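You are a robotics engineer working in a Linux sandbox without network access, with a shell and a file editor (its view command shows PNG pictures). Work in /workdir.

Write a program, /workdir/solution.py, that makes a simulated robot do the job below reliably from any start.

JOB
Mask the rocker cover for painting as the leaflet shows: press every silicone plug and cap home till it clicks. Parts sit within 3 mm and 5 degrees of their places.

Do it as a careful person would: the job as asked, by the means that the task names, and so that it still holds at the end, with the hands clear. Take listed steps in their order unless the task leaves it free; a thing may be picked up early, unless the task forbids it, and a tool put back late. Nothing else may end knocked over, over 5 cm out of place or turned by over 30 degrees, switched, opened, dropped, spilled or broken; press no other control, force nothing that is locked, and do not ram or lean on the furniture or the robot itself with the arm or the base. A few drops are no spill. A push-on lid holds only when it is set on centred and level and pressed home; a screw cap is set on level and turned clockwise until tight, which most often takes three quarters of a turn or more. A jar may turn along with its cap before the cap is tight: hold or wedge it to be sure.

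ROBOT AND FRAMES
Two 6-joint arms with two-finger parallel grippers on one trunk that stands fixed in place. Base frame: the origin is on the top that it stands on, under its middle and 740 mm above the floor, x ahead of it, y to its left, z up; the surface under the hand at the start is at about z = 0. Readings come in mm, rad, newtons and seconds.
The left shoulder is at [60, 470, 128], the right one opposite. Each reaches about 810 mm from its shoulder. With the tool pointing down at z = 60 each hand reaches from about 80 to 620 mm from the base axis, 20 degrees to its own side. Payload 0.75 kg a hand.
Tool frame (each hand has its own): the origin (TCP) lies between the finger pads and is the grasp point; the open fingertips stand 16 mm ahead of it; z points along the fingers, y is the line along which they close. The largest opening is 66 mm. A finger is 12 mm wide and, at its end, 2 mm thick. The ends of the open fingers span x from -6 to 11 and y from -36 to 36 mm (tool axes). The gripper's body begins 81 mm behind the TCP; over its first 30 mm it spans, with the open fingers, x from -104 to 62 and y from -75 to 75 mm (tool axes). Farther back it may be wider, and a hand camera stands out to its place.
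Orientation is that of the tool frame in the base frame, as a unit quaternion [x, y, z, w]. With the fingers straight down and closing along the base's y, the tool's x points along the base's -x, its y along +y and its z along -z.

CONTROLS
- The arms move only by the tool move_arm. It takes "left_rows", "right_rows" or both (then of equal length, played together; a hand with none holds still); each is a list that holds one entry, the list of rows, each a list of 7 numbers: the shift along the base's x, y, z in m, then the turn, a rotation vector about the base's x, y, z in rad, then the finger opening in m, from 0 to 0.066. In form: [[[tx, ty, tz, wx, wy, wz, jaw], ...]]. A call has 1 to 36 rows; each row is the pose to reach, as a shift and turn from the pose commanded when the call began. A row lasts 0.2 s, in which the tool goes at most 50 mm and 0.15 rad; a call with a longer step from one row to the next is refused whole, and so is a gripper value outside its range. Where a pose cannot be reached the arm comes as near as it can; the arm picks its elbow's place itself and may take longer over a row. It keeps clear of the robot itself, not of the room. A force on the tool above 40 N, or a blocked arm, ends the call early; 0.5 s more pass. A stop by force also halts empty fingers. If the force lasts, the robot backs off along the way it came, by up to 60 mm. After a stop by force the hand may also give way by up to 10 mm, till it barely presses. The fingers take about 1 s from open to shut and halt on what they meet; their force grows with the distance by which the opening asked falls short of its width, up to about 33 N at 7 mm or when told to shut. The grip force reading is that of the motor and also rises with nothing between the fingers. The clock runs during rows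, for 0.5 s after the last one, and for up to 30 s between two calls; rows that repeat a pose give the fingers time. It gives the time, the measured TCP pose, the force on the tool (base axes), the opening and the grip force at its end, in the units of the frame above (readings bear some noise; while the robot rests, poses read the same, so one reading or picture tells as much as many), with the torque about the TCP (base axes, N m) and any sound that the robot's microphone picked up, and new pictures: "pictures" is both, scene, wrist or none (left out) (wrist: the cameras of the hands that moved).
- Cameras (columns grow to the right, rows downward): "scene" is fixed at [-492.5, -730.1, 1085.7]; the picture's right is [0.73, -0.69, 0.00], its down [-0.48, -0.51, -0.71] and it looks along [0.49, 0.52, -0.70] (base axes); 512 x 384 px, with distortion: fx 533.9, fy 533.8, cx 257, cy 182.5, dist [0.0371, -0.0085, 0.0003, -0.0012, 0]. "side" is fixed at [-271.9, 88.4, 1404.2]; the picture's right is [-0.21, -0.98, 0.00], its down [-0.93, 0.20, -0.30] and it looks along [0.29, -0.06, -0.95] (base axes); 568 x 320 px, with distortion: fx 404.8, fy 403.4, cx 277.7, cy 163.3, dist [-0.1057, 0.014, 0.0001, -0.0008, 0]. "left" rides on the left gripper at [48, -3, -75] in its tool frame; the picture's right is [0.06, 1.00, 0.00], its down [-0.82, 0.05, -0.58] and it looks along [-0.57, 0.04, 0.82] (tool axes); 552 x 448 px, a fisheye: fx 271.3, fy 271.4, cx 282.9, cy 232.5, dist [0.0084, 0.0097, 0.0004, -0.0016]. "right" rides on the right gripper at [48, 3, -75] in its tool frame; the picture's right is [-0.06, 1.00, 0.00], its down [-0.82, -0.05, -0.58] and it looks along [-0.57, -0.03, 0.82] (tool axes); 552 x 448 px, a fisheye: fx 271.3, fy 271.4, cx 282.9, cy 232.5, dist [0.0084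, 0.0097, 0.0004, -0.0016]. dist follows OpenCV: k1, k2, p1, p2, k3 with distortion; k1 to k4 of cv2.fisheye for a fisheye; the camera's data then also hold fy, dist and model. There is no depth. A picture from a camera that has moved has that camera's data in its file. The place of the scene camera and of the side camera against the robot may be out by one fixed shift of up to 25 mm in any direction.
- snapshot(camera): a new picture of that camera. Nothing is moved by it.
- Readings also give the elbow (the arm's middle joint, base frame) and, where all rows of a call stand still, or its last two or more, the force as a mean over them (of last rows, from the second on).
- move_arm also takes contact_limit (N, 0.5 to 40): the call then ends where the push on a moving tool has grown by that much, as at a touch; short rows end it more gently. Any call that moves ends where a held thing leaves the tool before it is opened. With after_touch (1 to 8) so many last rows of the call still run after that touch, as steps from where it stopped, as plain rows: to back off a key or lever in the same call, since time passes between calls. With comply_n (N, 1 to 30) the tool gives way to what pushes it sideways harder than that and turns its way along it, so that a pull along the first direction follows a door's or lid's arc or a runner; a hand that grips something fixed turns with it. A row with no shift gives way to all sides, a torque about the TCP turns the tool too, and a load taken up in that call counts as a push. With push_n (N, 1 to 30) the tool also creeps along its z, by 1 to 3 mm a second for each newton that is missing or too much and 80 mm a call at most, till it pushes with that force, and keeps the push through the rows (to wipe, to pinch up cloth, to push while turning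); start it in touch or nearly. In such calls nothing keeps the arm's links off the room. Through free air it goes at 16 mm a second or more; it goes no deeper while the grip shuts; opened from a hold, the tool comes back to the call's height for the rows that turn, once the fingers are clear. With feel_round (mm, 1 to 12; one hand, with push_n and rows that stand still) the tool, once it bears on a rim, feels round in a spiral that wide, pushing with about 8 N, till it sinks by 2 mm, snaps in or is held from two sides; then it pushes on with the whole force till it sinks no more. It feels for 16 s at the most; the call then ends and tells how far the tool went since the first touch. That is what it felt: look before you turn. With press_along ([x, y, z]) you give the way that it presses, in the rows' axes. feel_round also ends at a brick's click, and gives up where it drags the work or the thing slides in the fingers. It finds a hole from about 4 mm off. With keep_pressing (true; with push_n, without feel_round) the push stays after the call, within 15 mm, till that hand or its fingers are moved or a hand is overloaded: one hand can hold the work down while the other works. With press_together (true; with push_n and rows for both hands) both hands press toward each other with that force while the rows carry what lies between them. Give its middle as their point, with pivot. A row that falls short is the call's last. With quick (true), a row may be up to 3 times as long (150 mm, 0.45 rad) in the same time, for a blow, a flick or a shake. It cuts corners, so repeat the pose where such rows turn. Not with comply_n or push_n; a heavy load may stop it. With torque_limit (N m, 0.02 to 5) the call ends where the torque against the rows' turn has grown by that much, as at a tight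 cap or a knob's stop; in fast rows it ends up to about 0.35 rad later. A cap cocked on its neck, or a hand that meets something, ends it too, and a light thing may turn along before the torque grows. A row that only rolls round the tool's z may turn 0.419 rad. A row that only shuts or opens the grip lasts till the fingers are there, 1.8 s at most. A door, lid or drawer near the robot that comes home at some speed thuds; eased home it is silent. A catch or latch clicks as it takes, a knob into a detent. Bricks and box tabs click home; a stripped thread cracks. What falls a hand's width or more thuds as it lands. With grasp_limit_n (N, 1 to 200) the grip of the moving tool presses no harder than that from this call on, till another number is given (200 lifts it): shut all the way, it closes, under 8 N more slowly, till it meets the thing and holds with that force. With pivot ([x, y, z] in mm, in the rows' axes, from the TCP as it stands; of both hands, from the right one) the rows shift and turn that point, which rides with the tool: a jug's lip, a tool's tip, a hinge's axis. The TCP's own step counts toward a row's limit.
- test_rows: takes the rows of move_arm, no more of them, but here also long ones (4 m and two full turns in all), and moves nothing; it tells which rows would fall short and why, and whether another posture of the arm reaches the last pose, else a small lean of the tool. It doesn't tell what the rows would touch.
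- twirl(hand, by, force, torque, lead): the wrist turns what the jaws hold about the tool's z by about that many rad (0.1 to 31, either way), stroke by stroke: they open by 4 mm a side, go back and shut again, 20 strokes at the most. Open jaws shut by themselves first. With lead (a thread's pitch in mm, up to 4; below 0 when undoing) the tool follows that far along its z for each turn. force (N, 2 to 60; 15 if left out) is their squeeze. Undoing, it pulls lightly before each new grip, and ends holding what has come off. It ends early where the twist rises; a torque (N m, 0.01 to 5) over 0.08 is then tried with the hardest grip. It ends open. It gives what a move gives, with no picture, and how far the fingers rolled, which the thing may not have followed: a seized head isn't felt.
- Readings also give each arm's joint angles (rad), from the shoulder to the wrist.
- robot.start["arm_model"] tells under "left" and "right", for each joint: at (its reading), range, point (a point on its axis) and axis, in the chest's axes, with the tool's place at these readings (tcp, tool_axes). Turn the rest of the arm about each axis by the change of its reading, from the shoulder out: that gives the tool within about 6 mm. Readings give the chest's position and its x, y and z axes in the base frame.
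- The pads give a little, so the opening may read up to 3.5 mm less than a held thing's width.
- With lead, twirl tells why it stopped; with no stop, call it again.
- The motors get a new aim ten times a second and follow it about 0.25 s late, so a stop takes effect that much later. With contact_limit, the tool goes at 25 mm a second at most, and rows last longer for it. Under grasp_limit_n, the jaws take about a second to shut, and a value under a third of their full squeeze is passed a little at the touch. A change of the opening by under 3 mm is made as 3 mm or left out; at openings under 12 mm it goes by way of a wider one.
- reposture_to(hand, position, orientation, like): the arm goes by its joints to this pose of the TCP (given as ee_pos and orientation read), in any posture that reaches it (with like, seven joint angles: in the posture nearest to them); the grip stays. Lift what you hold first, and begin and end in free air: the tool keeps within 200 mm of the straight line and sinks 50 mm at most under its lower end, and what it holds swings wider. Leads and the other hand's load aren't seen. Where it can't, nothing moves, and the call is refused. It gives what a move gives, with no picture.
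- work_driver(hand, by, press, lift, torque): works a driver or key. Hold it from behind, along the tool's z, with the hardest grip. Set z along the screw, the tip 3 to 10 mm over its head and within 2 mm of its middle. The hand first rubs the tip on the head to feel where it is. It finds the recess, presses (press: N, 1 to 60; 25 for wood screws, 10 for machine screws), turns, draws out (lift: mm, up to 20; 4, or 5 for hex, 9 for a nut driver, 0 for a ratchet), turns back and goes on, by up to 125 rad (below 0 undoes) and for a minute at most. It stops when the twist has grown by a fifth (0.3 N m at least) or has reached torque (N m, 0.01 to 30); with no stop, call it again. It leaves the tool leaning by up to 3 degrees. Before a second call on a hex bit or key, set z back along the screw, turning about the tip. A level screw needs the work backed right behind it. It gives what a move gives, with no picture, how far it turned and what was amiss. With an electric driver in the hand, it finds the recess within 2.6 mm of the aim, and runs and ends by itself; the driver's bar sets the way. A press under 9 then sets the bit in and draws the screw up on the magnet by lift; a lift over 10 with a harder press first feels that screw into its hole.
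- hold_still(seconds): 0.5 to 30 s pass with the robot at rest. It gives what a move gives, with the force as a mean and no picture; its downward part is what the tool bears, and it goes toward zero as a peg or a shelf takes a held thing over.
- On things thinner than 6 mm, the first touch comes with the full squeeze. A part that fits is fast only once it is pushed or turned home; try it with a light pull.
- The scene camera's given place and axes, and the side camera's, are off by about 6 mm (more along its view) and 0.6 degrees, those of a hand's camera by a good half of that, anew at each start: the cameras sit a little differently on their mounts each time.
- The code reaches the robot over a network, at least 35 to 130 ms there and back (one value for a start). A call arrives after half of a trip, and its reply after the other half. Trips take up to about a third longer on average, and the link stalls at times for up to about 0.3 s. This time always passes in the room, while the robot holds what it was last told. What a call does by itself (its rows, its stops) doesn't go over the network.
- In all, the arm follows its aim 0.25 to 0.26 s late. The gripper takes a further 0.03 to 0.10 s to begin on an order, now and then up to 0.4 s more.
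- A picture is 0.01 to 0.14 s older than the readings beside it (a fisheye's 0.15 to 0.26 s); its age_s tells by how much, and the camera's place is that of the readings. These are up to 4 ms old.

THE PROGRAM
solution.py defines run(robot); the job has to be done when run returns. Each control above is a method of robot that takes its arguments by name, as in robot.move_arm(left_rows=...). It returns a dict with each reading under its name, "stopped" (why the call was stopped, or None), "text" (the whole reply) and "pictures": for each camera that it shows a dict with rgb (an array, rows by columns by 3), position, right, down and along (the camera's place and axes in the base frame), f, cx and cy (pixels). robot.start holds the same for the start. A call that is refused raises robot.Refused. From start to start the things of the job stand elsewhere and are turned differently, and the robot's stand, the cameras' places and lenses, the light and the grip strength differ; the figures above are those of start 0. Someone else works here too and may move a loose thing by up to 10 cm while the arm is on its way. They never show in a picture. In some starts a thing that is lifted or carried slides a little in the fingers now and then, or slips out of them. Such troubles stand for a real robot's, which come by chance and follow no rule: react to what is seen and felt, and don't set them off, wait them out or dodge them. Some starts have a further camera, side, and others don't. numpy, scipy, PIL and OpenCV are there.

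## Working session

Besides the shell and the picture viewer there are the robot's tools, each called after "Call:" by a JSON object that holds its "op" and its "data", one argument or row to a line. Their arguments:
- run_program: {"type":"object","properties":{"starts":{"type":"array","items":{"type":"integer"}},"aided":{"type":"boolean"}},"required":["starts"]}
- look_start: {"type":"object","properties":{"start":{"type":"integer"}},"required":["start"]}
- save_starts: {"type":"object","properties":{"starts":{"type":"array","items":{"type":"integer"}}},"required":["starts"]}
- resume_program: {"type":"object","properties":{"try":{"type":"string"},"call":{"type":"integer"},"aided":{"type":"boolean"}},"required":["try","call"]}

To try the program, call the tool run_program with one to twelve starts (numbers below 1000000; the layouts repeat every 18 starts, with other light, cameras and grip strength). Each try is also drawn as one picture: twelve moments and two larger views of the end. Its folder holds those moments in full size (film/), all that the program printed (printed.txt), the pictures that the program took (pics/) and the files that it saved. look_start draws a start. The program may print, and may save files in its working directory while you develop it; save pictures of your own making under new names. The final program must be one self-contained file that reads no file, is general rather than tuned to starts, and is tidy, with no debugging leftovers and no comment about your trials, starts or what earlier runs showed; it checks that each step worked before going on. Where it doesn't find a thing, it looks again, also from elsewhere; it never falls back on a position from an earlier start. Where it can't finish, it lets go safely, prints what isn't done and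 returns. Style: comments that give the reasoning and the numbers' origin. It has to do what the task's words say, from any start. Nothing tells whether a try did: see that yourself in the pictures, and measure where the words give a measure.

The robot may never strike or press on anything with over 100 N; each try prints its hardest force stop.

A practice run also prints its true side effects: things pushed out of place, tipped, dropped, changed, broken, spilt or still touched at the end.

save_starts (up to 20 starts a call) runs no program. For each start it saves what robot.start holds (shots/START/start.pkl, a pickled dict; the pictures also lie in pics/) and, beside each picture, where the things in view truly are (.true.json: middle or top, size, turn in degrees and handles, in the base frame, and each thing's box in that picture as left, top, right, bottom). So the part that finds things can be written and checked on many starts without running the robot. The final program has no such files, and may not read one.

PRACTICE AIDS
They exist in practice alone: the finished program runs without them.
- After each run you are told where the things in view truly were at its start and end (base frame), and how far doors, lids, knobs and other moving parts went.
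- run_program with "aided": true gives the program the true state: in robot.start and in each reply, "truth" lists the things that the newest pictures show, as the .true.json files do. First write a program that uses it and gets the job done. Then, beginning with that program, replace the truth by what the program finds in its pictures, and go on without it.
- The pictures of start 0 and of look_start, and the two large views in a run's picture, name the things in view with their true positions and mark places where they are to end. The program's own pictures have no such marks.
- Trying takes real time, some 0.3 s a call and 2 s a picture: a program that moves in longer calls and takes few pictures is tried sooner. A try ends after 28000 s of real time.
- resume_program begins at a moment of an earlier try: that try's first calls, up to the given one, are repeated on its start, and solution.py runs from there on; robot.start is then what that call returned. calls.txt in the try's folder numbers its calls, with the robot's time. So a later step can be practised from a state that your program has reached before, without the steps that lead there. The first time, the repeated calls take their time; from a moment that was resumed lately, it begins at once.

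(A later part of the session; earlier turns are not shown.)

```bash
cd /workdir; cat src/c_view.py src/d_cover.py
```

```text
# ---------------------------------------------------------------------------
# Pictures of the hand cameras
# ---------------------------------------------------------------------------
# One finger in the tool frame, with y counted outward from its tip's inner face.
# The three sharp edges of its outline, each with the dark side on its right:
FINGER_EDGES = np.array([[[16.9, 21.9, -28.5], [8.4, 3.4, 13.9]],
                         [[5.0, 0.0, 17.5], [-1.2, -0.1, 17.2]],
                         [[-3.5, 0.4, 13.4], [-23.3, 5.9, -40.7]]])
# Its two convex pieces, the wedge and the knuckle behind it:
FINGER_PIECES = (np.array([[7.4, 0, 17.6], [-3.3, 0, 17.3], [7.7, 1.9, 17.5], [18, 24.2, -33.6],
                           [16, 6.8, -35], [-27, 6.9, -51], [-27, 8, -57], [10, 30, -57]]),
                 np.array([[16, 6.8, -35], [18, 24.2, -33.6], [24, 6.6, -42], [27, 7, -50],
                           [27, 24, -44], [28, 24, -54], [18, 8, -66], [18, 26, -66],
                           [-20, 7, -56], [-20, 7, -72]]))
GREY, WARM = (1 / 3, 1 / 3, 1 / 3), (1.0, 1.0, -2.0)
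CALIBRATED = np.diag(np.repeat([0.004, 0.9], 3) ** 2)      # covariance (rad, mm) of a pose got from the joints


def both_fingers(points, jaw):
    shifted = points + [0, jaw / 2, 0]
    return shifted, shifted * [1, -1, 1]


class View:
    """A fisheye picture with the pose (R, p) from which it was taken."""

    def __init__(self, picture, th, jaw, gains=1.0):
        self.rgb, self.gains = picture["rgb"], gains
        self.covariance = CALIBRATED
        self.contours = {}
        self.focal = np.array([picture["f"], picture["fy"]])
        self.centre = np.array([picture["cx"], picture["cy"]])
        self.dist = np.r_[np.array(picture["dist"])[::-1], 1.0]
        self.th, self.jaw = th, jaw
        self.R, self.p = np.eye(3), np.zeros(3)
        self.hidden = np.zeros(self.rgb.shape[:2], np.uint8)

    @cached_property
    def smooth(self):
        return cv2.GaussianBlur((self.rgb * self.gains).astype(np.float32), (0, 0), 0.7)

    @cached_property
    def warmth(self):
        """Red less blue, over the brightness; NaN where hidden.  In any light the bench
        has about 0.08 more than the grey and white things, and the boards 0.17."""
        warmth = (self.smooth[..., 0] - self.smooth[..., 2]) / (self.smooth.sum(2) + 10)
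        return np.where(self.hidden, np.nan, np.clip(warmth, -0.1, 0.3)).astype(np.float32)

    @cached_property
    def colours(self):
        """For each pixel, 1 + the number of the kind whose colour it has, else 0.  Orange
        in bright light pales to the boards' saturation, but is far richer in red."""
        hue, saturation, value = cv2.split(cv2.cvtColor(np.maximum(self.smooth, 0), cv2.COLOR_RGB2HSV))
        hue, chroma = (hue + 60) % 360 - 60, saturation * value
        colours = np.zeros(hue.shape, np.uint8)
        for k, kind in enumerate(KINDS):
            low, high, least = kind.hue
            colours[(hue > low) & (hue < high) & ((saturation > least) | (chroma > 120)) & (chroma > 25)] = k + 1
        return colours * (1 - self.hidden)

    def contour(self, kind):
        """Rays to the outlines of this kind's colour, and outward directions at them."""
        if kind not in self.contours:
            mask = cv2.morphologyEx((self.colours == KINDS.index(kind) + 1).astype(np.uint8),
                                    cv2.MORPH_OPEN, np.ones((3, 3), np.uint8))
            outlines = cv2.findContours(mask, cv2.RETR_EXTERNAL, cv2.CHAIN_APPROX_NONE)[0]
            pixels = np.concatenate([np.zeros((1, 2), int)] + [o[:, 0] for o in outlines])[:30000]
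            blurred = cv2.GaussianBlur(mask.astype(np.float32), (0, 0), 1.3)
            normals = -unit(np.stack([cv2.Sobel(blurred, -1, *d)[pixels[:, 1], pixels[:, 0]] for d in ((1, 0), (0, 1))], 1))
            pixels, strength = self.find_edges(pixels + 0.5 * normals, normals, kind.tint, 2.5)
            pixels, normals = pixels[strength > 6], normals[strength > 6]
            rays = self.rays(pixels) @ self.R
            self.contours[kind] = rays, unit(self.rays(pixels + normals) @ self.R - rays)
        return [v @ self.R.T for v in self.contours[kind]]

    def doubt(self, point):
        """Covariance of where this view puts a point, from the doubt about its own pose."""
        jac = np.c_[np.cross(np.eye(3), point - self.p).T, np.eye(3)]
        return jac @ self.covariance @ jac.T + 0.1 ** 2 * np.eye(3)

    def project(self, points, R=None, p=None):
        c = (points - (self.p if p is None else p)) @ (self.R if R is None else R)
        r = np.hypot(c[..., 0], c[..., 1]) + 1e-9
        angle = np.arctan2(r, c[..., 2])
        bent = angle * np.polyval(self.dist, angle ** 2)
        return self.centre + self.focal * c[..., :2] * (bent / r)[..., None]

    def rays(self, pixels):
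        xy = (pixels - self.centre) / self.focal
        bent = np.linalg.norm(xy, axis=-1) + 1e-9
        angle = bent
        for _ in range(5):
            angle = bent / np.polyval(self.dist, angle ** 2)
        c = np.concatenate([xy * (np.sin(angle) / bent)[..., None], np.cos(angle)[..., None]], -1)
        return c @ self.R.T

    def on_plane(self, pixels, z):
        rays = self.rays(pixels)
        return self.p + rays * ((z - self.p[2]) / np.minimum(rays[..., 2], -1e-3))[..., None]

    def sample(self, image, pixels, outside=0):
        at = pixels.astype(np.float32)
        flat = at.ndim == 2
        at = at[:, None] if flat else at
        how = cv2.INTER_NEAREST if image.dtype == np.uint8 else cv2.INTER_CUBIC
        values = cv2.remap(image, at[..., 0], at[..., 1], how, borderValue=outside)
        return values[:, 0] if flat else values

    def shows(self, points):
        return self.sample(self.hidden, self.project(points), 1) == 0

    def paint(self, mask, points, R=None, p=None):
        """Fills the outline of a convex body; its edges are cut up, as the lens bends them."""
        a, b = np.triu_indices(len(points), 1)
        t = np.linspace(0, 1, 5)[:, None, None]
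        pixels = self.project((points[a] * t + points[b] * (1 - t)).reshape(-1, 3), R, p)
        cv2.fillConvexPoly(mask, cv2.convexHull(np.round(pixels).astype(np.int32)), 1)

    def hide_fingers(self, mount):
        rows, cols = np.indices(self.hidden.shape)
        mask = (np.hypot(cols - self.centre[0], rows - self.centre[1]) > 295).astype(np.uint8)
        for piece in FINGER_PIECES:
            for finger in both_fingers(piece, self.jaw):
                self.paint(mask, finger, *mount)
        self.hidden = cv2.dilate(mask, np.ones((3, 3), np.uint8))

    def hide_hand(self, R, p, jaw):
        """Leaves out the other hand, which is in this pose."""
        bodies = [finger for piece in FINGER_PIECES for finger in both_fingers(piece, jaw)]
        for body in bodies + [corners(*box) for box in HAND_BOXES]:
            self.paint(self.hidden, placed(body, R, p))

    def edge_normals(self, points, outward, along, R=None, p=None):
        """Pixels of points on edges, and unit normals that point to the edges' outer side."""
        pixels = self.project(points, R, p)
        t = self.project(points + 0.01 * along, R, p) - pixels
        normals = unit(np.c_[-t[:, 1], t[:, 0]])
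        side = ((self.project(points + 0.01 * outward, R, p) - pixels) * normals).sum(1)
        return pixels, normals * np.where(side < 0, -1, 1)[:, None]

    def find_edges(self, pixels, normals, tints, reach):
        """Along each normal, where the tinted picture falls most steeply (to a
        fraction of a pixel), and by how much per pixel: zero if hidden or absent."""
        s = np.arange(-reach - 1, reach + 1.01, 0.5)
        line = pixels[:, None] + normals[:, None] * s[:, None]
        profile = (self.sample(self.smooth, line) * np.asarray(tints)[..., None, :]).sum(-1)
        fall = profile[:, :-2] - profile[:, 2:]
        k = (fall[:, 1:-1] * (1 - 0.3 * (s[2:-2] / reach) ** 2)).argmax(1) + 1
        i = np.arange(len(k))
        a, b, c = fall[i, k - 1], fall[i, k], fall[i, k + 1]
        offset = s[k + 1] + 0.5 * np.clip((a - c) / (2 * (a - 2 * b + c) - 1e-6), -1, 1)
        covered = self.sample(self.hidden, line, 1) * (np.abs(s - offset[:, None]) <= 1.5)
        seen = ~covered.any(1) & (b >= 0.97 * np.maximum(a, c))
        return pixels + normals * offset[:, None], np.where(seen, np.maximum(b, 0), 0)

    def best_shift(self, pixels, normals, tints, reach):
        """The common shift of all these edges that fits the picture best."""
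        steps = np.arange(-reach, reach + 0.1, 1.5)
        shifts = np.stack(np.meshgrid(steps, steps), -1).reshape(-1, 2)
        at = pixels[:, None] + shifts
        fall = self.sample(self.smooth, at - normals[:, None]) - self.sample(self.smooth, at + normals[:, None])
        fall = (fall * np.asarray(tints)[..., None, :]).sum(-1) * (1 - self.sample(self.hidden, at, 1))
        score = np.tanh(fall / 25).sum(0) * (1 - 0.15 * (shifts ** 2).sum(1) / reach ** 2)
        return shifts[score.argmax()]


def white_balance(view):
    """Gains that give the bench, which fills the top of this picture, its usual colour."""
    pixels = view.rgb[20:150][view.hidden[20:150] == 0] + 1.0
    return np.array([0.383, 0.341, 0.276]) / np.median(pixels / pixels.sum(1, keepdims=True), 0)


def fit_mount(views, R, p):
    """The camera's true pose in the tool frame, from the outline of the fingers,
    starting at the stated pose, which is some 3 mm and 0.3 degrees off."""
    t = np.linspace(0, 1, 12)[:, None, None]
    points = (FINGER_EDGES[:, 0] * t + FINGER_EDGES[:, 1] * (1 - t)).reshape(-1, 3)
    along = np.tile(FINGER_EDGES[:, 1] - FINGER_EDGES[:, 0], (12, 1))
    outward = np.tile([[1.0, 0.5, 0.5], [0, -1, 1], [-1, -1, 0]], (12, 1))
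    along, outward = (np.r_[v, v * [1, -1, 1]] for v in (along, outward))
    spread = np.r_[[0.004] * 3, [3.0] * 3]
    x = np.zeros(6)
    for reach in (26, 16, 8, 4, 2):
        found = []
        for view in views:
            edge = np.concatenate(both_fingers(points, view.jaw))
            pixels, normals = view.edge_normals(edge, outward, along, turn(x[:3]) @ R, p + x[3:])
            target, strength = view.find_edges(pixels, normals, -np.array(GREY), reach)
            found.append((view, edge, target, normals * (strength > 10)[:, None]))

        def residual(x):
            off = [((v.project(e, turn(x[:3]) @ R, p + x[3:]) - t) * n).sum(1) for v, e, t, n in found]
            return with_prior(np.concatenate(off), 0.25 * reach, x / spread)

        x = gauss_newton(residual, x, 3, 1e-5)[0]
    return turn(x[:3]) @ R, p + x[3:]


# ---------------------------------------------------------------------------
# Finding the cover, and so the camera's own true pose
# ---------------------------------------------------------------------------
def dark_bores(view):
    """Outlines of dark ellipses that have a bright, colourless rim."""
    grey = view.smooth.mean(2)
    found = []
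    for level in range(30, 200, 10):
        contours = cv2.findContours((grey < level).astype(np.uint8), cv2.RETR_LIST, cv2.CHAIN_APPROX_NONE)[0]
        for contour in contours:
            if not 12 <= len(contour) < 400 or cv2.contourArea(contour, True) > 0:
                continue
            centre, (a, b), _ = cv2.fitEllipse(contour)
            if not (a > 0.3 * b and abs(cv2.contourArea(contour) / (np.pi * a * b / 4 + 1e-6) - 1) < 0.08):
                continue
            outline = contour[:, 0].astype(float)
            out = unit(outline - centre)
            rim = view.sample(view.smooth, outline + out * max(2, 0.08 * b))
            contrast = np.percentile(rim.mean(1), 20) / (view.sample(grey, outline - 1.5 * out).mean() + 5)
            if contrast > 1.3 and rim[:, 0].mean() < 1.3 * rim[:, 2].mean():
                found.append((contrast, np.array(centre), outline + 0.5 * out))
    kept = []
    for _, centre, outline in sorted(found, key=lambda f: -f[0]):
        if all(np.linalg.norm(centre - c) > len(o) / 12 + 3 for c, o in kept):
            kept.append((centre, outline))
    return [outline for _, outline in kept]


def search_cover(view):
    """Matches the pattern of the open bores, wherever the cover lies.  Only the
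    view's height and tilt must be roughly right.  Sets its pose; says if it could."""
    bores = [(kind, xy) for kind, xy in PLACES if not kind.cap]
    model = np.array([complex(*xy) for _, xy in bores])
    centres, radii = [], []
    for outline in dark_bores(view):
        if view.rays(outline)[:, 2].max() < -0.25:
            flat = view.on_plane(outline, 55.0)
            centres.append((flat.max(0) + flat.min(0)) / 2)
            radii.append(np.linalg.norm(flat - centres[-1], axis=1).mean())
    if len(centres) < 5:
        return False
    centres = np.array(centres)
    seen = centres[:, 0] + 1j * centres[:, 1]
    alike = np.abs(np.log(np.array(radii)[:, None] / [kind.r_fit for kind, _ in bores])) < 0.4
    best, pairs = 0, []
    for (i, a), (j, b) in itertools.combinations(np.argwhere(alike), 2):
        if i == j or a == b:
            continue
        similarity = (seen[i] - seen[j]) / (model[a] - model[b])
        if abs(np.log(abs(similarity))) < 0.25:
            miss = np.abs(seen[:, None] - seen[i] - similarity * (model - model[a])) + 1e3 * ~alike
            score = np.maximum(0, 1 - miss.min(0) / 18).sum()
            if score > best:
                best, angle = score, np.angle(similarity)
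                pairs = [(miss[:, m].argmin(), m) for m in range(len(model)) if miss[:, m].min() < 18]
    if len(pairs) < 5:
        return False
    i, m = np.array(pairs).T
    points = np.c_[model[m].real, model[m].imag, np.full(len(m), 55.0)]
    pixels = view.project(centres[i])
    R = about(2, -angle) @ view.R
    p = about(2, -angle) @ (view.p - centres[i].mean(0)) + points.mean(0)

    def residual(x):
        off = view.project(points, turn(x[:3]) @ R, p + x[3:]) - pixels
        return with_prior(off.ravel(), 2.0, x / np.r_[[0.1] * 3, [30] * 3])

    x = gauss_newton(residual, np.zeros(6), 10, 1e-5)[0]
    if (np.abs(residual(x)[0][:-6]).reshape(-1, 2).max(1) < 1.5).sum() < 5:
        return False
    view.R, view.p = turn(x[:3]) @ R, p + x[3:]
    return True


def cover_edges(eye, filled):
    """Points on the cover's edges that can be seen from `eye`, each with its outward
    and along directions and the tint that falls across it.  `filled` holds the
    places that have a part on them."""
    edges, posts = [], []

    def add(points, outward, along, tint):
        edges.append(np.broadcast_arrays(points, outward, along, np.array(tint, float)))

    def ring(centre, radius, count, tint):
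        a = np.arange(count) * 2 * np.pi / count
        out = np.c_[np.cos(a), np.sin(a), 0 * a]
        add(centre + radius * out, out, np.cross(UP, out), tint)

    for kind, xy in PLACES:
        foot = np.r_[xy, 0.0]
        count = int(np.clip(300 * kind.r_boss / np.linalg.norm(eye - foot - kind.z_boss * UP), 12, 36))
        ring(foot + kind.z_boss * UP, kind.r_boss, count, GREY)
        posts.append((*xy, kind.r_boss - 0.5, kind.z_boss - 0.5))
        if (kind, xy) in filled:
            posts.append((*xy, kind.r_top + 1.5, kind.z_home + kind.length + 4))
        elif not kind.cap:
            ring(foot + kind.z_boss * UP, kind.r_fit, count, -np.array(GREY))
        else:
            toward = (eye - foot) * [1, 1, 0]
            facing = np.arctan2(toward[1], toward[0])
            graze = np.arccos(min(1, kind.r_fit / np.linalg.norm(toward)))
            heights = np.linspace(kind.z_boss + 4, kind.z_mouth - 3, 4)[:, None]
            for a in (facing - graze, facing + graze):
                out = np.array([np.cos(a), np.sin(a), 0])
                add(foot + kind.r_fit * out + heights * UP, out, UP, WARM)
            posts.append((*xy, kind.r_fit - 0.5, kind.z_mouth))
    for axis, side in itertools.product((0, 1), (-1, 1)):
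        out, along = side * np.eye(3)[axis], np.eye(3)[1 - axis]
        if eye @ out > DECK[axis]:                      # else the body may hide the flange
            t = np.linspace(-1, 1, 12)[:, None] * (FLANGE[1 - axis] - 25)
            z = FLANGE[2] if eye @ out < FLANGE[axis] else 0.0
            add(out * FLANGE[axis] + t * along + z * UP, out, along, -0.6 * np.array(WARM))
    points, outward, along, tints = (np.concatenate(e) for e in zip(*edges))

    posts, sight = np.array(posts), eye - points
    offset = posts[None, :, :2] - points[:, None, :2]
    t = (offset * sight[:, None, :2]).sum(-1) / ((sight[:, :2] ** 2).sum(-1)[:, None] + 1e-9)
    t_top = (posts[:, 3] - points[:, 2:]) / np.maximum(sight[:, 2:], 1e-6)
    gap = np.linalg.norm(offset - np.clip(t, 0, np.clip(t_top, 0, 1))[..., None] * sight[:, None, :2], axis=-1)
    seen = ~((gap < posts[:, 2]) & (t_top > 0)).any(1)
    seen &= (unit(sight)[:, 2] > 0.2) | (along[:, 2] > 0.5)      # no rims seen edge on
    return points[seen], outward[seen], along[seen], tints[seen]


def track_cover(view, cover, filled, spread=(0.012, 2.5), least=0.5):
    """Corrects the view's pose by the cover's edges.  `spread` tells how far off
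    (rad, mm) it may be.  Returns the covariance of what the edges alone tell, or
    None, leaving the pose as it was, if under the `least` share of them fit."""
    points, outward, along, tints = cover_edges((view.p - cover.p) @ cover.R, filled)
    points, outward, along = placed(points, cover.R, cover.p), outward @ cover.R.T, along @ cover.R.T
    pixels, normals = view.edge_normals(points, outward, along)
    use = (view.sample(view.hidden + view.colours, pixels, 1) == 0) if len(points) else []
    if np.sum(use) < 25:
        return None
    points, outward, along, tints = points[use], outward[use], along[use], tints[use]
    shift = view.best_shift(pixels[use], normals[use], tints, 12)
    R, p, x = view.R, view.p, np.zeros(6)
    spread = np.repeat(spread, 3)
    noise = 0.6                          # pixels; neighbouring points err together, so more than seen
    for search in (4, 3, 2, 2):
        pixels, normals = view.edge_normals(points, outward, along, turn(x[:3]) @ R, p + x[3:])
        target, strength = view.find_edges(pixels + shift, normals, tints, search)
        weight = np.where(strength > 4, np.minimum(1, strength / 12), 0) / noise
        shift = 0

        def residual(x):
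            off = ((view.project(points, turn(x[:3]) @ R, p + x[3:]) - target) * normals).sum(1)
            return with_prior(off * weight, 0.25 * search / noise, x / spread)

        x, info = gauss_newton(residual, x, 3, 1e-5)
    fitting = (weight > 0) & (np.abs(residual(x)[0][:-6]) < 0.7 * weight)
    view.cover_fit = (int(fitting.sum()), len(points))
    if fitting.sum() < max(20, least * len(points)):
        return None
    view.R, view.p, view.covariance = turn(x[:3]) @ R, p + x[3:], np.linalg.inv(info)
    return np.linalg.inv(info - np.diag(0.99 / spread ** 2))
```

```bash
cd /workdir; cat src/e_arm.py src/f_world.py
```

```text
# ---------------------------------------------------------------------------
# Moving an arm
# ---------------------------------------------------------------------------
# How hard each joint pulls toward its aim, N m per rad, measured by pressing on the bench.
STIFFNESS = np.array([115.0, 170.0, 350.0, 25.0, 57.0, 10.0])
JAW_OPEN = 66.0
PAD = np.array([2.0, 0.0, 13.0])       # the point between the pads' ends at which parts are held


class Arm:
    """Moves one arm along paths of joint readings.  Every move leads each joint by
    its friction and ends by taking that lead back, so that the arm stops where it
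    should, doesn't creep, and needs no record of what it was told before."""

    def __init__(self, robot, side):
        self.robot, self.side = robot, side
        self.linkage = Linkage(robot.start["arm_model"][side], robot.start["chest position"])
        self.calibration = Calibration(self.linkage)
        self.read(robot.start)
        self.jaw_aim = JAW_OPEN
        self.wall_y = np.inf
        self.gains = 1.0           # its camera's white balance
        self.setbacks = []         # postures in which something went wrong

    def read(self, reply):
        self.reply = reply
        self.th = np.array(reply[f"{self.side}_joint angles"])[JOINTS] * self.linkage.sign
        self.jaw = reply[f"{self.side}_grip_width"]

    def pose(self):
        return self.calibration.tool(self.th)

    def band(self, th):
        """How far (rad) friction keeps each joint behind its aim, whichever way it turns.
        Measured by swinging the joints to and fro; it grows with the weight that they bear."""
        return np.hypot([1.3, 10, 6.5, 3, 3.3, 1], [0, 2.4, 0, 0, 9, 0] * self.linkage.weight_torque(th)) / 1000

    def cut_up(self, path, step):
        """Points along the path, at most `step` mm and step / 300 rad apart."""
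        fine = np.concatenate([np.linspace(a, b, 12, endpoint=False) for a, b in zip(path, path[1:])] + [path[-1:]])
        R, p = self.linkage.pose(fine)
        way = np.maximum(np.linalg.norm(np.diff(p, axis=0), axis=1),
                         300 * np.linalg.norm(turn_between(R[1:], R[:-1]), axis=1))
        way = np.r_[0, np.cumsum(way + 1e-6)]
        at = np.linspace(0, way[-1], int(way[-1] / step) + 2)
        return np.stack([np.interp(at, way, joint) for joint in fine.T], 1)

    def rows(self, aims, origin):
        (R0, p0), (R, p) = self.linkage.pose(origin), self.linkage.pose(np.array(aims))
        rows = np.c_[(p - p0) / 1000, turn_between(R, R0), np.full(len(p), self.jaw_aim / 1000)]
        return {f"{self.side}_rows": [rows.tolist()]}

    def can_reach(self, path):
        return "every row is in reach" in self.robot.test_rows(**self.rows(path, self.th))["text"]

    def play(self, aims, origin=None, picture=False):
        """Sends joint aims as rows, 20 to a call so that no call turns by over 180 degrees."""
        origin = self.th if origin is None else origin
        for k in range(0, len(aims), 20):
            chunk = aims[k:k + 20]
            options = {"pictures": "wrist"} if picture and k + 20 >= len(aims) else {}
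            self.read(self.robot.move_arm(**self.rows(chunk, origin), **options))
            if self.reply["stopped"] or "out of reach" in self.reply["text"]:
                return False
            origin = chunk[-1]
        return True

    def move(self, path, step=30.0, hold=2, picture=False):
        path = self.cut_up(np.vstack([self.th, path]), step)
        aims = path[1:] + self.band(path[1:]) * np.clip(np.diff(path, axis=0) * len(path) / 1.5e-3, -1, 1)
        if not self.play([*aims, *[aims[-1]] * hold, path[-1]], picture=picture):
            raise Trouble(f"the {self.side} arm was held up: {self.reply['stopped'] or 'out of reach'}")

    def line(self, R, p):
        """Postures along the straight way to a pose."""
        R0, p0 = self.pose()
        t = np.linspace(0, 1, int(np.linalg.norm(p - p0) / 10) + 2)[1:, None]
        path = self.calibration.angles(turn(t * turn_between(R, R0)) @ R0, p0 + t * (p - p0))
        if not np.isfinite(path).all():
            raise Trouble(f"the {self.side} arm cannot reach")
        return path

    def miss(self, R, p, point=PAD):
        """How far a point of the tool is from where it would be in that pose."""
        R0, p0 = self.pose()
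        return p + R @ point - p0 - R0 @ point

    def reach(self, R, p, point=PAD, tolerance=0.8, step=8.0):
        """Goes straight to a pose and corrects the miss, which is about a millimetre a move.
        A small sideways miss is taken out by the wrist, which has the least friction."""
        self.move(self.line(R, p), step)
        for _ in range(4):
            miss = self.miss(R, p, point)
            LOG_MISS(self, R, p, point)
            if np.linalg.norm(miss[:2]) > 2 or abs(miss[2]) > 2 * tolerance + 0.5:
                self.move(self.line(R, p))
            elif np.linalg.norm(miss[:2]) > tolerance:
                jac = self.linkage.jacobian(self.th, point)[:, 3:]
                swing = np.linalg.lstsq(np.r_[jac[:2], 30 * jac[3:]], np.r_[miss[:2], 0, 0, 0], rcond=None)[0]
                self.move([self.th + np.r_[0, 0, 0, swing]])
            else:
                return

    def grip(self, opening):
        self.jaw_aim = min(opening, JAW_OPEN)
        self.play([self.th] * 2)

    def press(self, R, p, point, forces):
        """Goes down to this pose and pushes harder and harder, till a click is heard.
        The joints are springs, so each is led by the torque that a straight push asks of it;
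        aiming the tool lower instead would skew the push and drag the cover."""
        path = self.cut_up(np.vstack([self.th, self.line(R, p)]), 2.5)
        aims = path[1:] + self.band(path[1:]) * np.clip((path[-1] - path[0]) / 1.5e-3, -1, 1)
        lead = -self.linkage.jacobian(path[-1], point)[2] / 1000 / STIFFNESS
        going, aim = self.play(aims), aims[-1]
        LOG_PRESS(self, 0, R, p, point)
        for force in forces:
            if "snap" in self.reply["text"] or not going:
                break
            ramp = np.linspace(aim, aims[-1] + force * lead, 4)[[1, 2, 3, 3, 3]]
            going, aim = self.play(ramp, aim), ramp[-1]
            LOG_PRESS(self, force, R, p, point)
        clicked = "snap" in self.reply["text"]
        if going:
            self.play(np.linspace(aim, self.th, 5)[1:], aim)
        return clicked or "snap" in self.reply["text"]
# ---------------------------------------------------------------------------
# Room to move.  The cover and the boards slide at a few newtons, too little for
# a force stop, so every motion is checked against a map beforehand.
# ---------------------------------------------------------------------------
# The hand behind the fingers as boxes in the tool frame, from side pictures and from
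# the data sheet: camera (two), finger rail, bracket opposite the camera (two), wrist.
HAND_BOXES = (((20, -13, -98), (53, 13, -72)), ((20, -13, -98), (63, 13, -82)),
              ((-16, -76, -104), (16, 76, -75)),
              ((-106, -24, -140), (-20, 24, -97)), ((-85, -22, -97), (-60, 22, -87)),
              ((-35, -28, -225), (25, 28, -104)))
# A finger's cross-sections: z, then from x to x and from y to y (outward from its tip).
FINGER_SECTIONS = np.array([[17.5, -3.5, 7.5, 0, 2.2], [-35, -22, 18, 5, 25],
                            [-48, -27, 28, 6.5, 27], [-75, -22, 20, 6.5, 30]])
ARM_RADIUS = 30.0


def box_surface(low, high, spacing):
    axes = [np.linspace(a, b, int(np.ceil((b - a) / spacing)) + 1) for a, b in zip(low, high)]
    grid = np.stack(np.meshgrid(*axes), -1).reshape(-1, 3)
    return grid[((grid == low) | (grid == high)).any(1)]


def finger_surface():
    """Points on one finger, dense at its tip, where the obstacles are small."""
    points = []
    for z in (17.5, 15, 12, 8, 3, -3, -10, -18, -26, -35, -48, -62):
        x0, x1, y0, y1 = (np.interp(-z, -FINGER_SECTIONS[:, 0], c) for c in FINGER_SECTIONS.T[1:])
        ring = box_surface((x0, y0, z), (x1, y1, z), 2.8 + 0.15 * (17.5 - z))
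        points.append(ring[np.isin(ring[:, 0], (x0, x1)) | np.isin(ring[:, 1], (y0, y1))])
    return np.concatenate(points)


HAND_POINTS = np.concatenate([box_surface(low, high, 15) for low, high in HAND_BOXES])
FINGER_POINTS = finger_surface()


class Terrain:
    """The height of whatever stands on the bench, on a grid of 1 mm.  What is clear
    on such a map is also clear all the way up, so the hands come and go from above."""
    CORNER, CELLS = np.array([-480, -700]), np.array([1000, 1400])

    def __init__(self, solids):
        height = np.zeros(self.CELLS[::-1], np.float32)
        for points in sorted(solids, key=lambda s: s[:, 2].max()):
            outline = cv2.convexHull(np.round(points[:, :2] - self.CORNER).astype(np.int32))
            cv2.fillConvexPoly(height, outline, float(points[:, 2].max()))
        self.maps = {0: height}

    def height(self, points, margin=0):
        """The greatest height within `margin` mm of each point."""
        if margin not in self.maps:
            radius = min(margin, 4)
            disc = cv2.getStructuringElement(cv2.MORPH_ELLIPSE, (2 * radius + 1,) * 2)
            self.maps[margin] = cv2.dilate(self.maps[0], disc, iterations=margin // radius)
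        cells = np.clip((points[..., :2] - self.CORNER + 0.5).astype(int), 0, self.CELLS - 1)
        return self.maps[margin][cells[..., 1], cells[..., 0]]

    def gap(self, points, margin):
        return (points[..., 2] - self.height(points, margin)).min(-1)

    def finger_gap(self, R, p, jaw, margin):
        return self.gap(placed(np.concatenate(both_fingers(FINGER_POINTS, jaw)), R, p), margin)

    def hand_gap(self, R, p):
        return self.gap(placed(HAND_POINTS, R, p), 12)

    def forearm_gap(self, arm, th):
        R, p = arm.calibration.tool(th)
        wrist, t = p - R[..., 2] * arm.linkage.hand, np.linspace(0, 1, 8)[:, None]
        return self.gap(arm.calibration.elbow(th)[..., None, :] * t + wrist[..., None, :] * (1 - t), 44) - ARM_RADIUS

    def travel_gap(self, arm, th):
        """Room under the whole arm beyond what a quick move needs: it strays by up
        to 15 mm, and a held part stands out up to 30 mm from the fingertips."""
        R, p = arm.calibration.tool(th)
        hand = np.concatenate([HAND_POINTS[::4], *both_fingers(FINGER_POINTS[::8], JAW_OPEN)])
        tips = placed(np.array([[x, y, 16.0] for x in (-8, 12) for y in (-25, 0, 25)]), R, p)
        return np.minimum.reduce([self.gap(placed(hand, R, p), 28) - 15, self.gap(tips, 28) - 45,
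                                  self.forearm_gap(arm, th) - 15])


def arm_solids(arm, th):
    """The hand and the links of an arm that is in the other's way."""
    R, p = arm.calibration.tool(th)
    fingers = np.concatenate(both_fingers(FINGER_POINTS, JAW_OPEN))
    solids = [placed(points, R, p) for points in [fingers] + [corners(*box) for box in HAND_BOXES]]
    joints = (p - R[:, 2] * arm.linkage.hand, arm.calibration.elbow(th), arm.calibration.shoulder())
    for a, b in zip(joints, joints[1:]):
        solids.append(np.r_[circle(a, ARM_RADIUS), circle(b, ARM_RADIUS)] + ARM_RADIUS * UP)
    return solids


def strain(arm, th):
    """How awkward postures are: 0 for easy ones, infinite for those that won't do.
    Near a straight wrist or elbow, small errors of the aim swing the joints widely.
    The robot keeps its first joint within 1.34 rad of straight ahead on the inner side.
    An arm that folds up leans back, and its elbow (33 mm thick) may meet the side wall."""
    limits = arm.linkage.limits
    room = np.minimum(th - limits[:, 0], limits[:, 1] - th).min(-1) - 0.08
    wrist, elbow = th[..., 4] - 0.22, th[..., 2] - 0.5
    inward = 4 * (1.315 + np.sign(arm.linkage.shoulder[1]) * th[..., 0])
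    wall = (arm.wall_y - 33 - 14 - arm.calibration.elbow_back(th)[..., 1]) / 60
    margins = (room, wrist, elbow, inward, wall)
    with np.errstate(invalid="ignore"):
        cost = sum(np.maximum(0, 1 - margin / 0.35) ** 2 for margin in margins)
        return np.where(np.minimum.reduce(margins) > 0, cost, np.inf)


def way_up(arm, terrain, R, p):
    """Joint angles from this pose straight up to where the arm may travel, or None."""
    th = arm.calibration.angles(R, p + np.arange(0, 200, 10.0)[:, None] * UP)
    reached = np.logical_and.accumulate(np.isfinite(strain(arm, th)))
    free = np.flatnonzero(terrain.travel_gap(arm, th[reached]) > 2) if reached[0] else []
    return th[:free[0] + 1] if len(free) else None


def route(arm, terrain, start, goal):
    """A clear path between two postures, straight in the joints or by way of a third."""
    t = np.linspace(0, 1, 20)[1:-1, None]
    least = min(0, terrain.travel_gap(arm, np.array([start, goal])).min() - 3)
    random = np.random.default_rng(0)
    for spread in (0, 0.1, 0.2, 0.3, 0.5, 0.5, 0.7):
        noise = random.normal(0, spread, (60 if spread else 1, 6)) * [1, 1, 1, 0.7, 1, 1.5]
        vias = (start + goal) / 2 + noise - [0, spread, 0, 0, 0, 0]      # leaning back lifts the hand
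        vias = vias[np.isfinite(strain(arm, vias))][:, None]
        if len(vias):
            paths = np.concatenate([start + t * (vias - start), vias, vias + t * (goal - vias)], 1)
            paths = paths[np.isfinite(strain(arm, paths[:, 3:])).all(1)]
            clear = paths[terrain.travel_gap(arm, paths).min(1) >= least]
            if len(clear):
                length = np.linalg.norm(np.diff(arm.linkage.pose(clear)[1], axis=1), axis=-1).sum(1)
                return np.array([clear[length.argmin(), len(t)], goal])
    return None
```

```bash
cd /workdir; cat src/g_things.py src/h_parts.py
```

```text
# ---------------------------------------------------------------------------
# The big things on the bench: their shapes, and how they are found
# ---------------------------------------------------------------------------
def edge_line(a, b, outward, count):
    return np.c_[np.linspace(a, b, count), np.tile(outward, (count, 1))]


def edge_frame(x, y, z):
    """The four upper edges of a plate with these half sizes, short of its corners."""
    return np.concatenate([edge_line((s * x, 8 - y, z), (s * x, y - 8, z), (s, 0, 0), 7) for s in (-1, 1)]
                          + [edge_line((8 - x, s * y, z), (x - 8, s * y, z), (0, s, 0), 7) for s in (-1, 1)])


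class Thing:
    """Something that stands flat on the bench.  `solids` are convex bodies in its own
    frame; `edges` are points of its outline with their outward directions, and
    `contrast` is by how much it is warmer in colour than what lies beyond them."""

    def __init__(self, solids, edges, contrast, xy, plate=True):
        self.shapes, self.edges, self.contrast, self.plate = solids, edges, contrast, plate
        self.p, self.yaw = np.r_[xy, 0.0], 0.0
        self.found = False

    @property
    def R(self):
        return about(2, self.yaw)

    def solids(self):
        return [placed(shape, self.R, self.p) for shape in self.shapes]

    def match(self, views, p, yaw, width):
        """For each pose, how well the outline shows in the views, and how much of it is in sight."""
        points = placed(self.edges[:, :3], about(2, yaw), p)
        outward = self.edges[:, 3:] @ about(2, -yaw)
        score = seen = 0
        for view in views:
            at = points.copy()
            if self.plate:         # a side that faces the camera ends at the bench
                at[..., 2] *= ((view.p - points) * outward).sum(-1) < 0
            aside = outward * (width + 1.7 * np.linalg.norm(view.p - self.p) / view.focal[0])      # the blur
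            inner, outer = (view.sample(view.warmth, view.project(q), np.nan) for q in (at - aside, at + aside))
            fall = np.clip((inner - outer) / self.contrast, -0.5, 1)
            score = score + np.nansum(fall - 0.35, 1)
            seen = seen + np.isfinite(fall).sum(1)
        return score, seen

    def locate(self, views, span, swing):
        """Searches `span` mm and `swing` rad round its last pose, from coarse to fine."""
        radius = np.linalg.norm(self.edges[:, :2], axis=1).max()
        best, span = np.r_[self.p[:2], self.yaw], np.r_[span, swing * radius]
        for step in (9.0, 3.0, 1.0):
            grid = np.meshgrid(*[np.arange(-(s // step), s // step + 1) * step for s in span])
            poses = best + np.stack(grid, -1).reshape(-1, 3) / [1, 1, radius]
            score, seen = self.match(views, poses * [1, 1, 0], poses[:, 2], 0.7 * step)
            best, span = poses[score.argmax()], np.minimum(span, 1.4 * step)
        self.quality = (score.max(), seen[score.argmax()])
        if score.max() < max(4, 0.15 * seen[score.argmax()]):
            return False
        self.p, self.yaw, self.found = best * [1, 1, 0], best[2], True
        return True


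def make_cover():
    solids = [corners(-FLANGE * [1, 1, 0], FLANGE), corners(-DECK * [1, 1, 0], DECK)]
    solids += [circle((*xy, kind.z_mouth), kind.r_fit if kind.cap else kind.r_boss) for kind, xy in PLACES]
    return Thing(solids, edge_frame(*FLANGE), -0.1, (0, 0))


def make_board(half_x, half_y, holders, z_holders, xy):
    """A 12 mm board with rings or pins (x, y, radius) that may hold parts."""
    solids = [corners((-half_x, -half_y, 0), (half_x, half_y, 12))]
    solids += [circle((x, y, z_holders), r) for x, y, r in holders]
    return Thing(solids, edge_frame(half_x, half_y, 12), 0.07, xy)


def make_boards():
    """They are first looked for beside the cover's two ends."""
    rings = [(62, y, 8.5) for y in (-54, -18, 18, 54)] + [(5, 38, 15), (5, -32, 15), (-58, -32, 15), (-58, 38, 19)]
    pins = [(x, y, r) for x, r in ((55, 2.7), (5, 2.7), (-50, 5.5)) for y in (-27.5, 27.5)]
    return [make_board(90, 75, rings, 19, (0, 280)), make_board(85, 60, pins, 21, (0, -265))]


# The leaflet is an A3 card that leans back on a stand; its origin is the middle of its lower edge.
LEAFLET_FACE = np.array([[0, -210, 0], [0, 210, 0], [134, 210, 265], [134, -210, 265.0]])


def leaflet_steps(x, half_width):
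    slope = LEAFLET_FACE[2, 0] / LEAFLET_FACE[2, 2]
    return [corners((x + slope * z, -half_width, 0), (200, half_width, z + 9)) for z in range(0, 265, 9)]


def make_leaflet():
    a, b, c, d = LEAFLET_FACE
    edges = np.concatenate([edge_line(0.97 * a, 0.97 * b, (-1, 0, 0), 15),
                            edge_line(0.95 * a + 0.05 * d, 0.5 * (a + d), (0, -1, 0), 5),
                            edge_line(0.95 * b + 0.05 * c, 0.5 * (b + c), (0, 1, 0), 5)])
    return Thing(leaflet_steps(-3, 218), edges, -0.06, (160, 0), plate=False)


def make_corner(xy):
    """The corner of the room, in which the bench stands."""
    solids = [corners((0, -1400, 0), (200, 200, 2000)), corners((-1000, 0, 0), (200, 200, 2000))]
    edges = np.concatenate([edge_line((0, -250, 0), (0, -30, 0), (-1, 0, 0), 12),
                            edge_line((-480, 0, 0), (-30, 0, 0), (0, -1, 0), 24)])
    return Thing(solids, edges, -0.05, xy, plate=False)
# ---------------------------------------------------------------------------
# The plugs and caps: found by colour, and measured by their outlines
# ---------------------------------------------------------------------------
@dataclass(eq=False)
class Part:
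    kind: Kind
    centre: np.ndarray
    axis: np.ndarray               # from the tip to the top; UP once it is seated
    support: float = 0.0           # the share of its outline that the pictures bore out
    failures: int = 0              # how often it could not be taken
    relaid: int = 0                # how often it was laid down again
    flattened: tuple = (0, 0, 0)   # the way in which fingers squash it, as long as the share of its width lost
    end_seen: bool = False         # whether a close look has told a cap's open end

    def at(self, height):
        """The point on its axis this far from the tip."""
        return self.centre + (height - self.kind.length / 2) * self.axis

    def outline(self):
        kind = self.kind
        ring = circle((0, 0, 0), 1.008, 20)[:, :2] @ np.array(across(self.axis))
        ring -= np.outer(ring @ self.flattened, unit(np.array(self.flattened)))
        profile = ((0, kind.r_tip), (kind.length - kind.chamfer, kind.r_top), (kind.length, kind.r_top - kind.chamfer))
        return np.concatenate([self.at(height) + radius * ring for height, radius in profile])

    def distance(self, points):
        """Roughly how far points lie outside it."""
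        along = (points - self.centre) @ self.axis
        aside = np.linalg.norm(points - self.centre - along[..., None] * self.axis, axis=-1)
        radius = np.interp(along / self.kind.length, (-0.5, 0.5), (self.kind.r_tip, self.kind.r_top))
        return np.maximum(np.abs(along) - self.kind.length / 2, aside - radius)

    def moved(self, R, p):
        return replace(self, centre=R @ self.centre + p, axis=R @ self.axis, flattened=R @ self.flattened)


def at_rest(part, ground, angle=0.07, height=2.5):
    """Pictures leave a part's tilt and height open by a few degrees and a millimetre.  If
    it is that near to standing or lying on level ground, then that is what it does."""
    kind, rise = part.kind, np.arcsin(np.clip(part.axis[2], -1, 1))
    for rest in (np.pi / 2, -np.pi / 2, np.arctan2(kind.r_top - kind.r_tip, kind.length)):
        if abs(rise - rest) < angle:
            part = replace(part, axis=np.r_[unit(part.axis[:2]) * np.cos(rest), np.sin(rest)])
    above = part.outline()[:, 2].min() - np.median(ground.height(part.outline()))
    return replace(part, centre=part.centre - above * UP) if abs(above) < height else part


def silhouette(outline, eye):
    """The corners of a convex body's outline as seen from the eye, relative to the eye."""
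    local = outline - eye
    ahead = unit(local.mean(0))
    flat = local @ np.array(across(ahead)).T / (local @ ahead)[:, None]
    return local[cv2.convexHull(flat.astype(np.float32), returnPoints=False)[:, 0]]


def outline_errors(part, outline, eye, rays, outward):
    """How far (mm) each ray passes outside the part, the direction in which it does,
    the point of the part that it grazes, and whether the two outlines run alike there."""
    a = silhouette(outline, eye)
    b = np.roll(a, -1, 0)
    normals = unit(np.cross(a, b))
    normals *= -np.sign(normals @ (part.centre - eye))[:, None]
    side = (rays @ normals.T).argmax(1)
    a, b, normals = a[side], b[side], normals[side]
    off_a, off_b = (v - rays * (v * rays).sum(1)[:, None] for v in (a, b))
    t = (off_a * (off_a - off_b)).sum(1) / (((off_a - off_b) ** 2).sum(1) + 1e-9)
    grazed = a + np.clip(t, 0, 1)[:, None] * (b - a)
    errors = (rays * normals).sum(1) * np.linalg.norm(grazed, axis=1)
    return errors, normals, grazed + eye, (outward * normals).sum(1) > 0.75


def fit_part(guess, views, reach=6.0, spread=(20.0, 1.0), steps=8):
    """Moves the guess onto the outlines in the views; `reach` is how far off it may be,
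    and `spread` (mm, rad) how firmly it is held to.  Each view may be a little off, too.
    Errors inward count least, as whatever hides a part makes its outline smaller."""
    part = replace(guess)
    size = np.hypot(part.kind.length / 2, part.kind.r_top) + 1.5 * reach
    data = []
    for view in views:
        rays, outward = view.contour(part.kind)
        near = rays @ unit(part.centre - view.p) > np.cos(size / np.linalg.norm(part.centre - view.p))
        data.append((rays[near], outward[near], np.linalg.norm(part.centre - view.p) / view.focal[0]))
    x = np.zeros(6 + 3 * len(views))
    prior = np.linalg.inv(block_diag(np.diag(np.repeat(spread, 3) ** 2), *[view.doubt(part.centre) for view in views]))
    matched = np.zeros(len(views))
    for scale in np.geomspace(reach, 0.4, steps):
        normal, pull, outline = prior.copy(), prior @ x, part.outline()
        for k, (view, (rays, outward, pixel)) in enumerate(zip(views, data)):
            if len(rays) > 5:
                own = 6 + 3 * k + np.arange(3)
                errors, normals, grazed, alike = outline_errors(part, outline, view.p + x[own], rays, outward)
                width = max(scale, 0.6 * pixel) * np.where(errors < 0, 0.7, 1.0)
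                weight = alike / (1 + (errors / width) ** 2) ** 2 / (pixel + 0.5 * scale) ** 2
                jac = np.c_[-normals, np.cross(normals, grazed - part.centre), normals]
                columns = np.r_[np.arange(6), own]
                normal[np.ix_(columns, columns)] += jac.T @ (jac * weight[:, None])
                pull[columns] += jac.T @ (weight * errors)
                matched[k] = (alike * np.exp(-(errors / (0.9 * pixel + 0.2)) ** 2)).sum() * 1.1 * pixel
        normal[3:6, 3:6] += 1e4 * np.outer(part.axis, part.axis)       # its roll is of no account
        step = -np.linalg.solve(normal, pull)
        x += step
        part.centre, part.axis = part.centre + step[:3], turn(step[3:6]) @ part.axis
    part.covariance = np.linalg.inv(normal)[:6, :6]
    lengths = np.array([visible_outline(part, view) for view in views])
    part.supports = np.minimum(1, matched / (lengths + 8))
    part.support = np.minimum(matched, lengths).sum() / (lengths.sum() + 8)
    return part


def visible_outline(part, view):
    """The length in mm of the part's outline that no finger hides."""
    a = silhouette(part.outline(), view.p)
    b = np.roll(a, -1, 0)
    points = (a + np.array([0.15, 0.5, 0.85])[:, None, None] * (b - a)).reshape(-1, 3)
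    shown = view.shows(points + view.p).reshape(3, -1).mean(0)
    return (shown * np.linalg.norm(np.cross(unit(a), b), axis=1)).sum()


def end_in_view(cap, view):
    """Whether the end of a cap that faces the camera is the open one; None if it can't be
    told.  The closed end is an even face; the open one is darker within its rim."""
    sign = np.sign(cap.axis @ (view.p - cap.centre))
    end = cap.centre + sign * cap.kind.length / 2 * cap.axis
    ring = circle((0, 0, 0), cap.kind.r_top, 16)[:, :2] @ np.array(across(cap.axis))
    inner = end + np.concatenate([0.15 * ring, 0.35 * ring, 0.55 * ring])
    if not view.shows(inner).all():
        return None
    channel = np.argmax(cap.kind.tint)
    body = np.zeros_like(view.hidden)
    view.paint(body, silhouette(cap.outline(), view.p)[::2] + view.p)
    values = view.sample(view.smooth, view.project(inner))[:, channel]
    darkness = np.percentile(values, 25) / np.percentile(view.smooth[body > 0, channel], 60)
    unevenness = values.std() / values.mean()
    LOG_END(cap, view, sign, darkness, unevenness)
    return darkness < 0.3 or unevenness > 0.1


def strangers(view, known, around, radius):
    """The area (mm2) of coloured patches near a point that no known part accounts for."""
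    mask = np.zeros_like(view.hidden)
    for part in known:
        if np.linalg.norm(part.centre - around) < radius + 90:
            view.paint(mask, silhouette(part.outline(), view.p)[::2] + view.p)
    mask = (view.colours > 0) & (cv2.dilate(mask, np.ones((13, 13), np.uint8)) == 0)
    rows, cols = np.nonzero(cv2.morphologyEx(mask.astype(np.uint8), cv2.MORPH_OPEN, np.ones((5, 5), np.uint8)))
    near = np.linalg.norm(view.on_plane(np.c_[cols, rows], around[2]) - around, axis=1) < radius
    return near.sum() * (np.linalg.norm(view.p - around) / view.focal[0]) ** 2


def coloured_cells(kind, views, ground, around, radius):
    """Cells of 3 mm, at resting height above the ground, that show this kind's colour
    in some view; and for each view, whether it speaks for or against each cell.
    It says nothing of a cell behind a finger, another part or the ground."""
    label = KINDS.index(kind) + 1
    cells = [np.array([around + 5 * UP]) / 3]
    for view in views:
        rows, cols = np.nonzero(view.colours[::2, ::2] == label)
        rays = view.rays(2.0 * np.c_[cols, rows])
        rays = rays[rays[:, 2] < -0.2]
        points = view.p + rays * ((np.arange(3, 85, 3.0)[:, None] - view.p[2]) / rays[:, 2])[..., None]
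        above = points[..., 2] - ground.height(points)
        near = np.linalg.norm((points - around)[..., :2], axis=-1) < radius
        cells.append(np.round(points[near & (above > 0) & (above < 38)] / 3))
    cells = 3 * np.unique(np.concatenate(cells), axis=0)[:30000]
    colours = np.array([view.sample(view.colours, view.project(cells)) for view in views])
    clear = np.array([view.shows(cells) & in_sight(ground, view.p, cells) for view in views])
    return cells, colours == label, (colours == 0) & clear


def find_parts(kind, views, ground, around, radius, known=()):
    """The parts of one kind, other than the known ones, within `radius` mm of a point."""
    every, votes, against = coloured_cells(kind, views, ground, around, radius)
    axes = np.r_[circle((0, 0, 0), 1.0, 8), [UP, -UP]]

    def explain(part):
        for view, vote in zip(views, votes):
            mask = np.zeros_like(view.hidden)
            view.paint(mask, silhouette(part.outline(), view.p)[::2] + view.p)
            vote &= view.sample(cv2.dilate(mask, np.ones((7, 7), np.uint8)), view.project(every)) == 0

    parts = []
    for part in known:
        if part.kind is kind:
            explain(part)
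    for _ in range(2 * len(kind.places) + 4):
        cells = every[(votes.sum(0) >= 2) & (votes.sum(0) >= 2.3 * against.sum(0))]
        if len(cells) < 12:
            break
        tree = cKDTree(cells)
        densest = cells[tree.query_ball_point(cells, kind.length / 2, return_length=True).argmax()]
        lump = cells[tree.query_ball_point(densest, 0.75 * kind.length)]
        middle = lump.mean(0)
        showing = sorted((v for v in views if v.shows(middle[None])[0]), key=lambda v: np.linalg.norm(v.p - middle))[:6]
        # A lump may be two parts that touch, so its sides are tried as well as its middle.
        spreads, directions = np.linalg.eigh(np.cov(lump.T) if len(lump) > 3 else np.eye(3))
        seeds = [middle] + [middle + s * np.sqrt(spreads[k]) * directions[:, k] for k in (2, 1) for s in (-1, 1)]
        best = Part(kind, middle, UP)
        for seed in seeds if len(showing) >= 2 else ():
            fits = [fit_part(Part(kind, seed, axis), showing[:4], 8.0) for axis in axes]
            fit = max(fits, key=lambda f: f.support)
            fits = [fit_part(Part(kind, fit.centre, s * fit.axis), showing, 3.0) for s in (1, -1)]
            best = max(fits + [best], key=lambda f: f.support)
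            if best.support > 0.68:
                break
        apart = all(part.distance(best.centre) > 0.5 * kind.r_tip for part in [*known, *parts])
        LOG_FIND(best, len(lump), apart)
        if best.support > 0.42 and apart and best.outline()[:, 2].min() > -5:
            parts.append(best)
            explain(best)
        votes[:, np.linalg.norm(every - densest, axis=1) < 0.3 * kind.length] = False
    return parts
```

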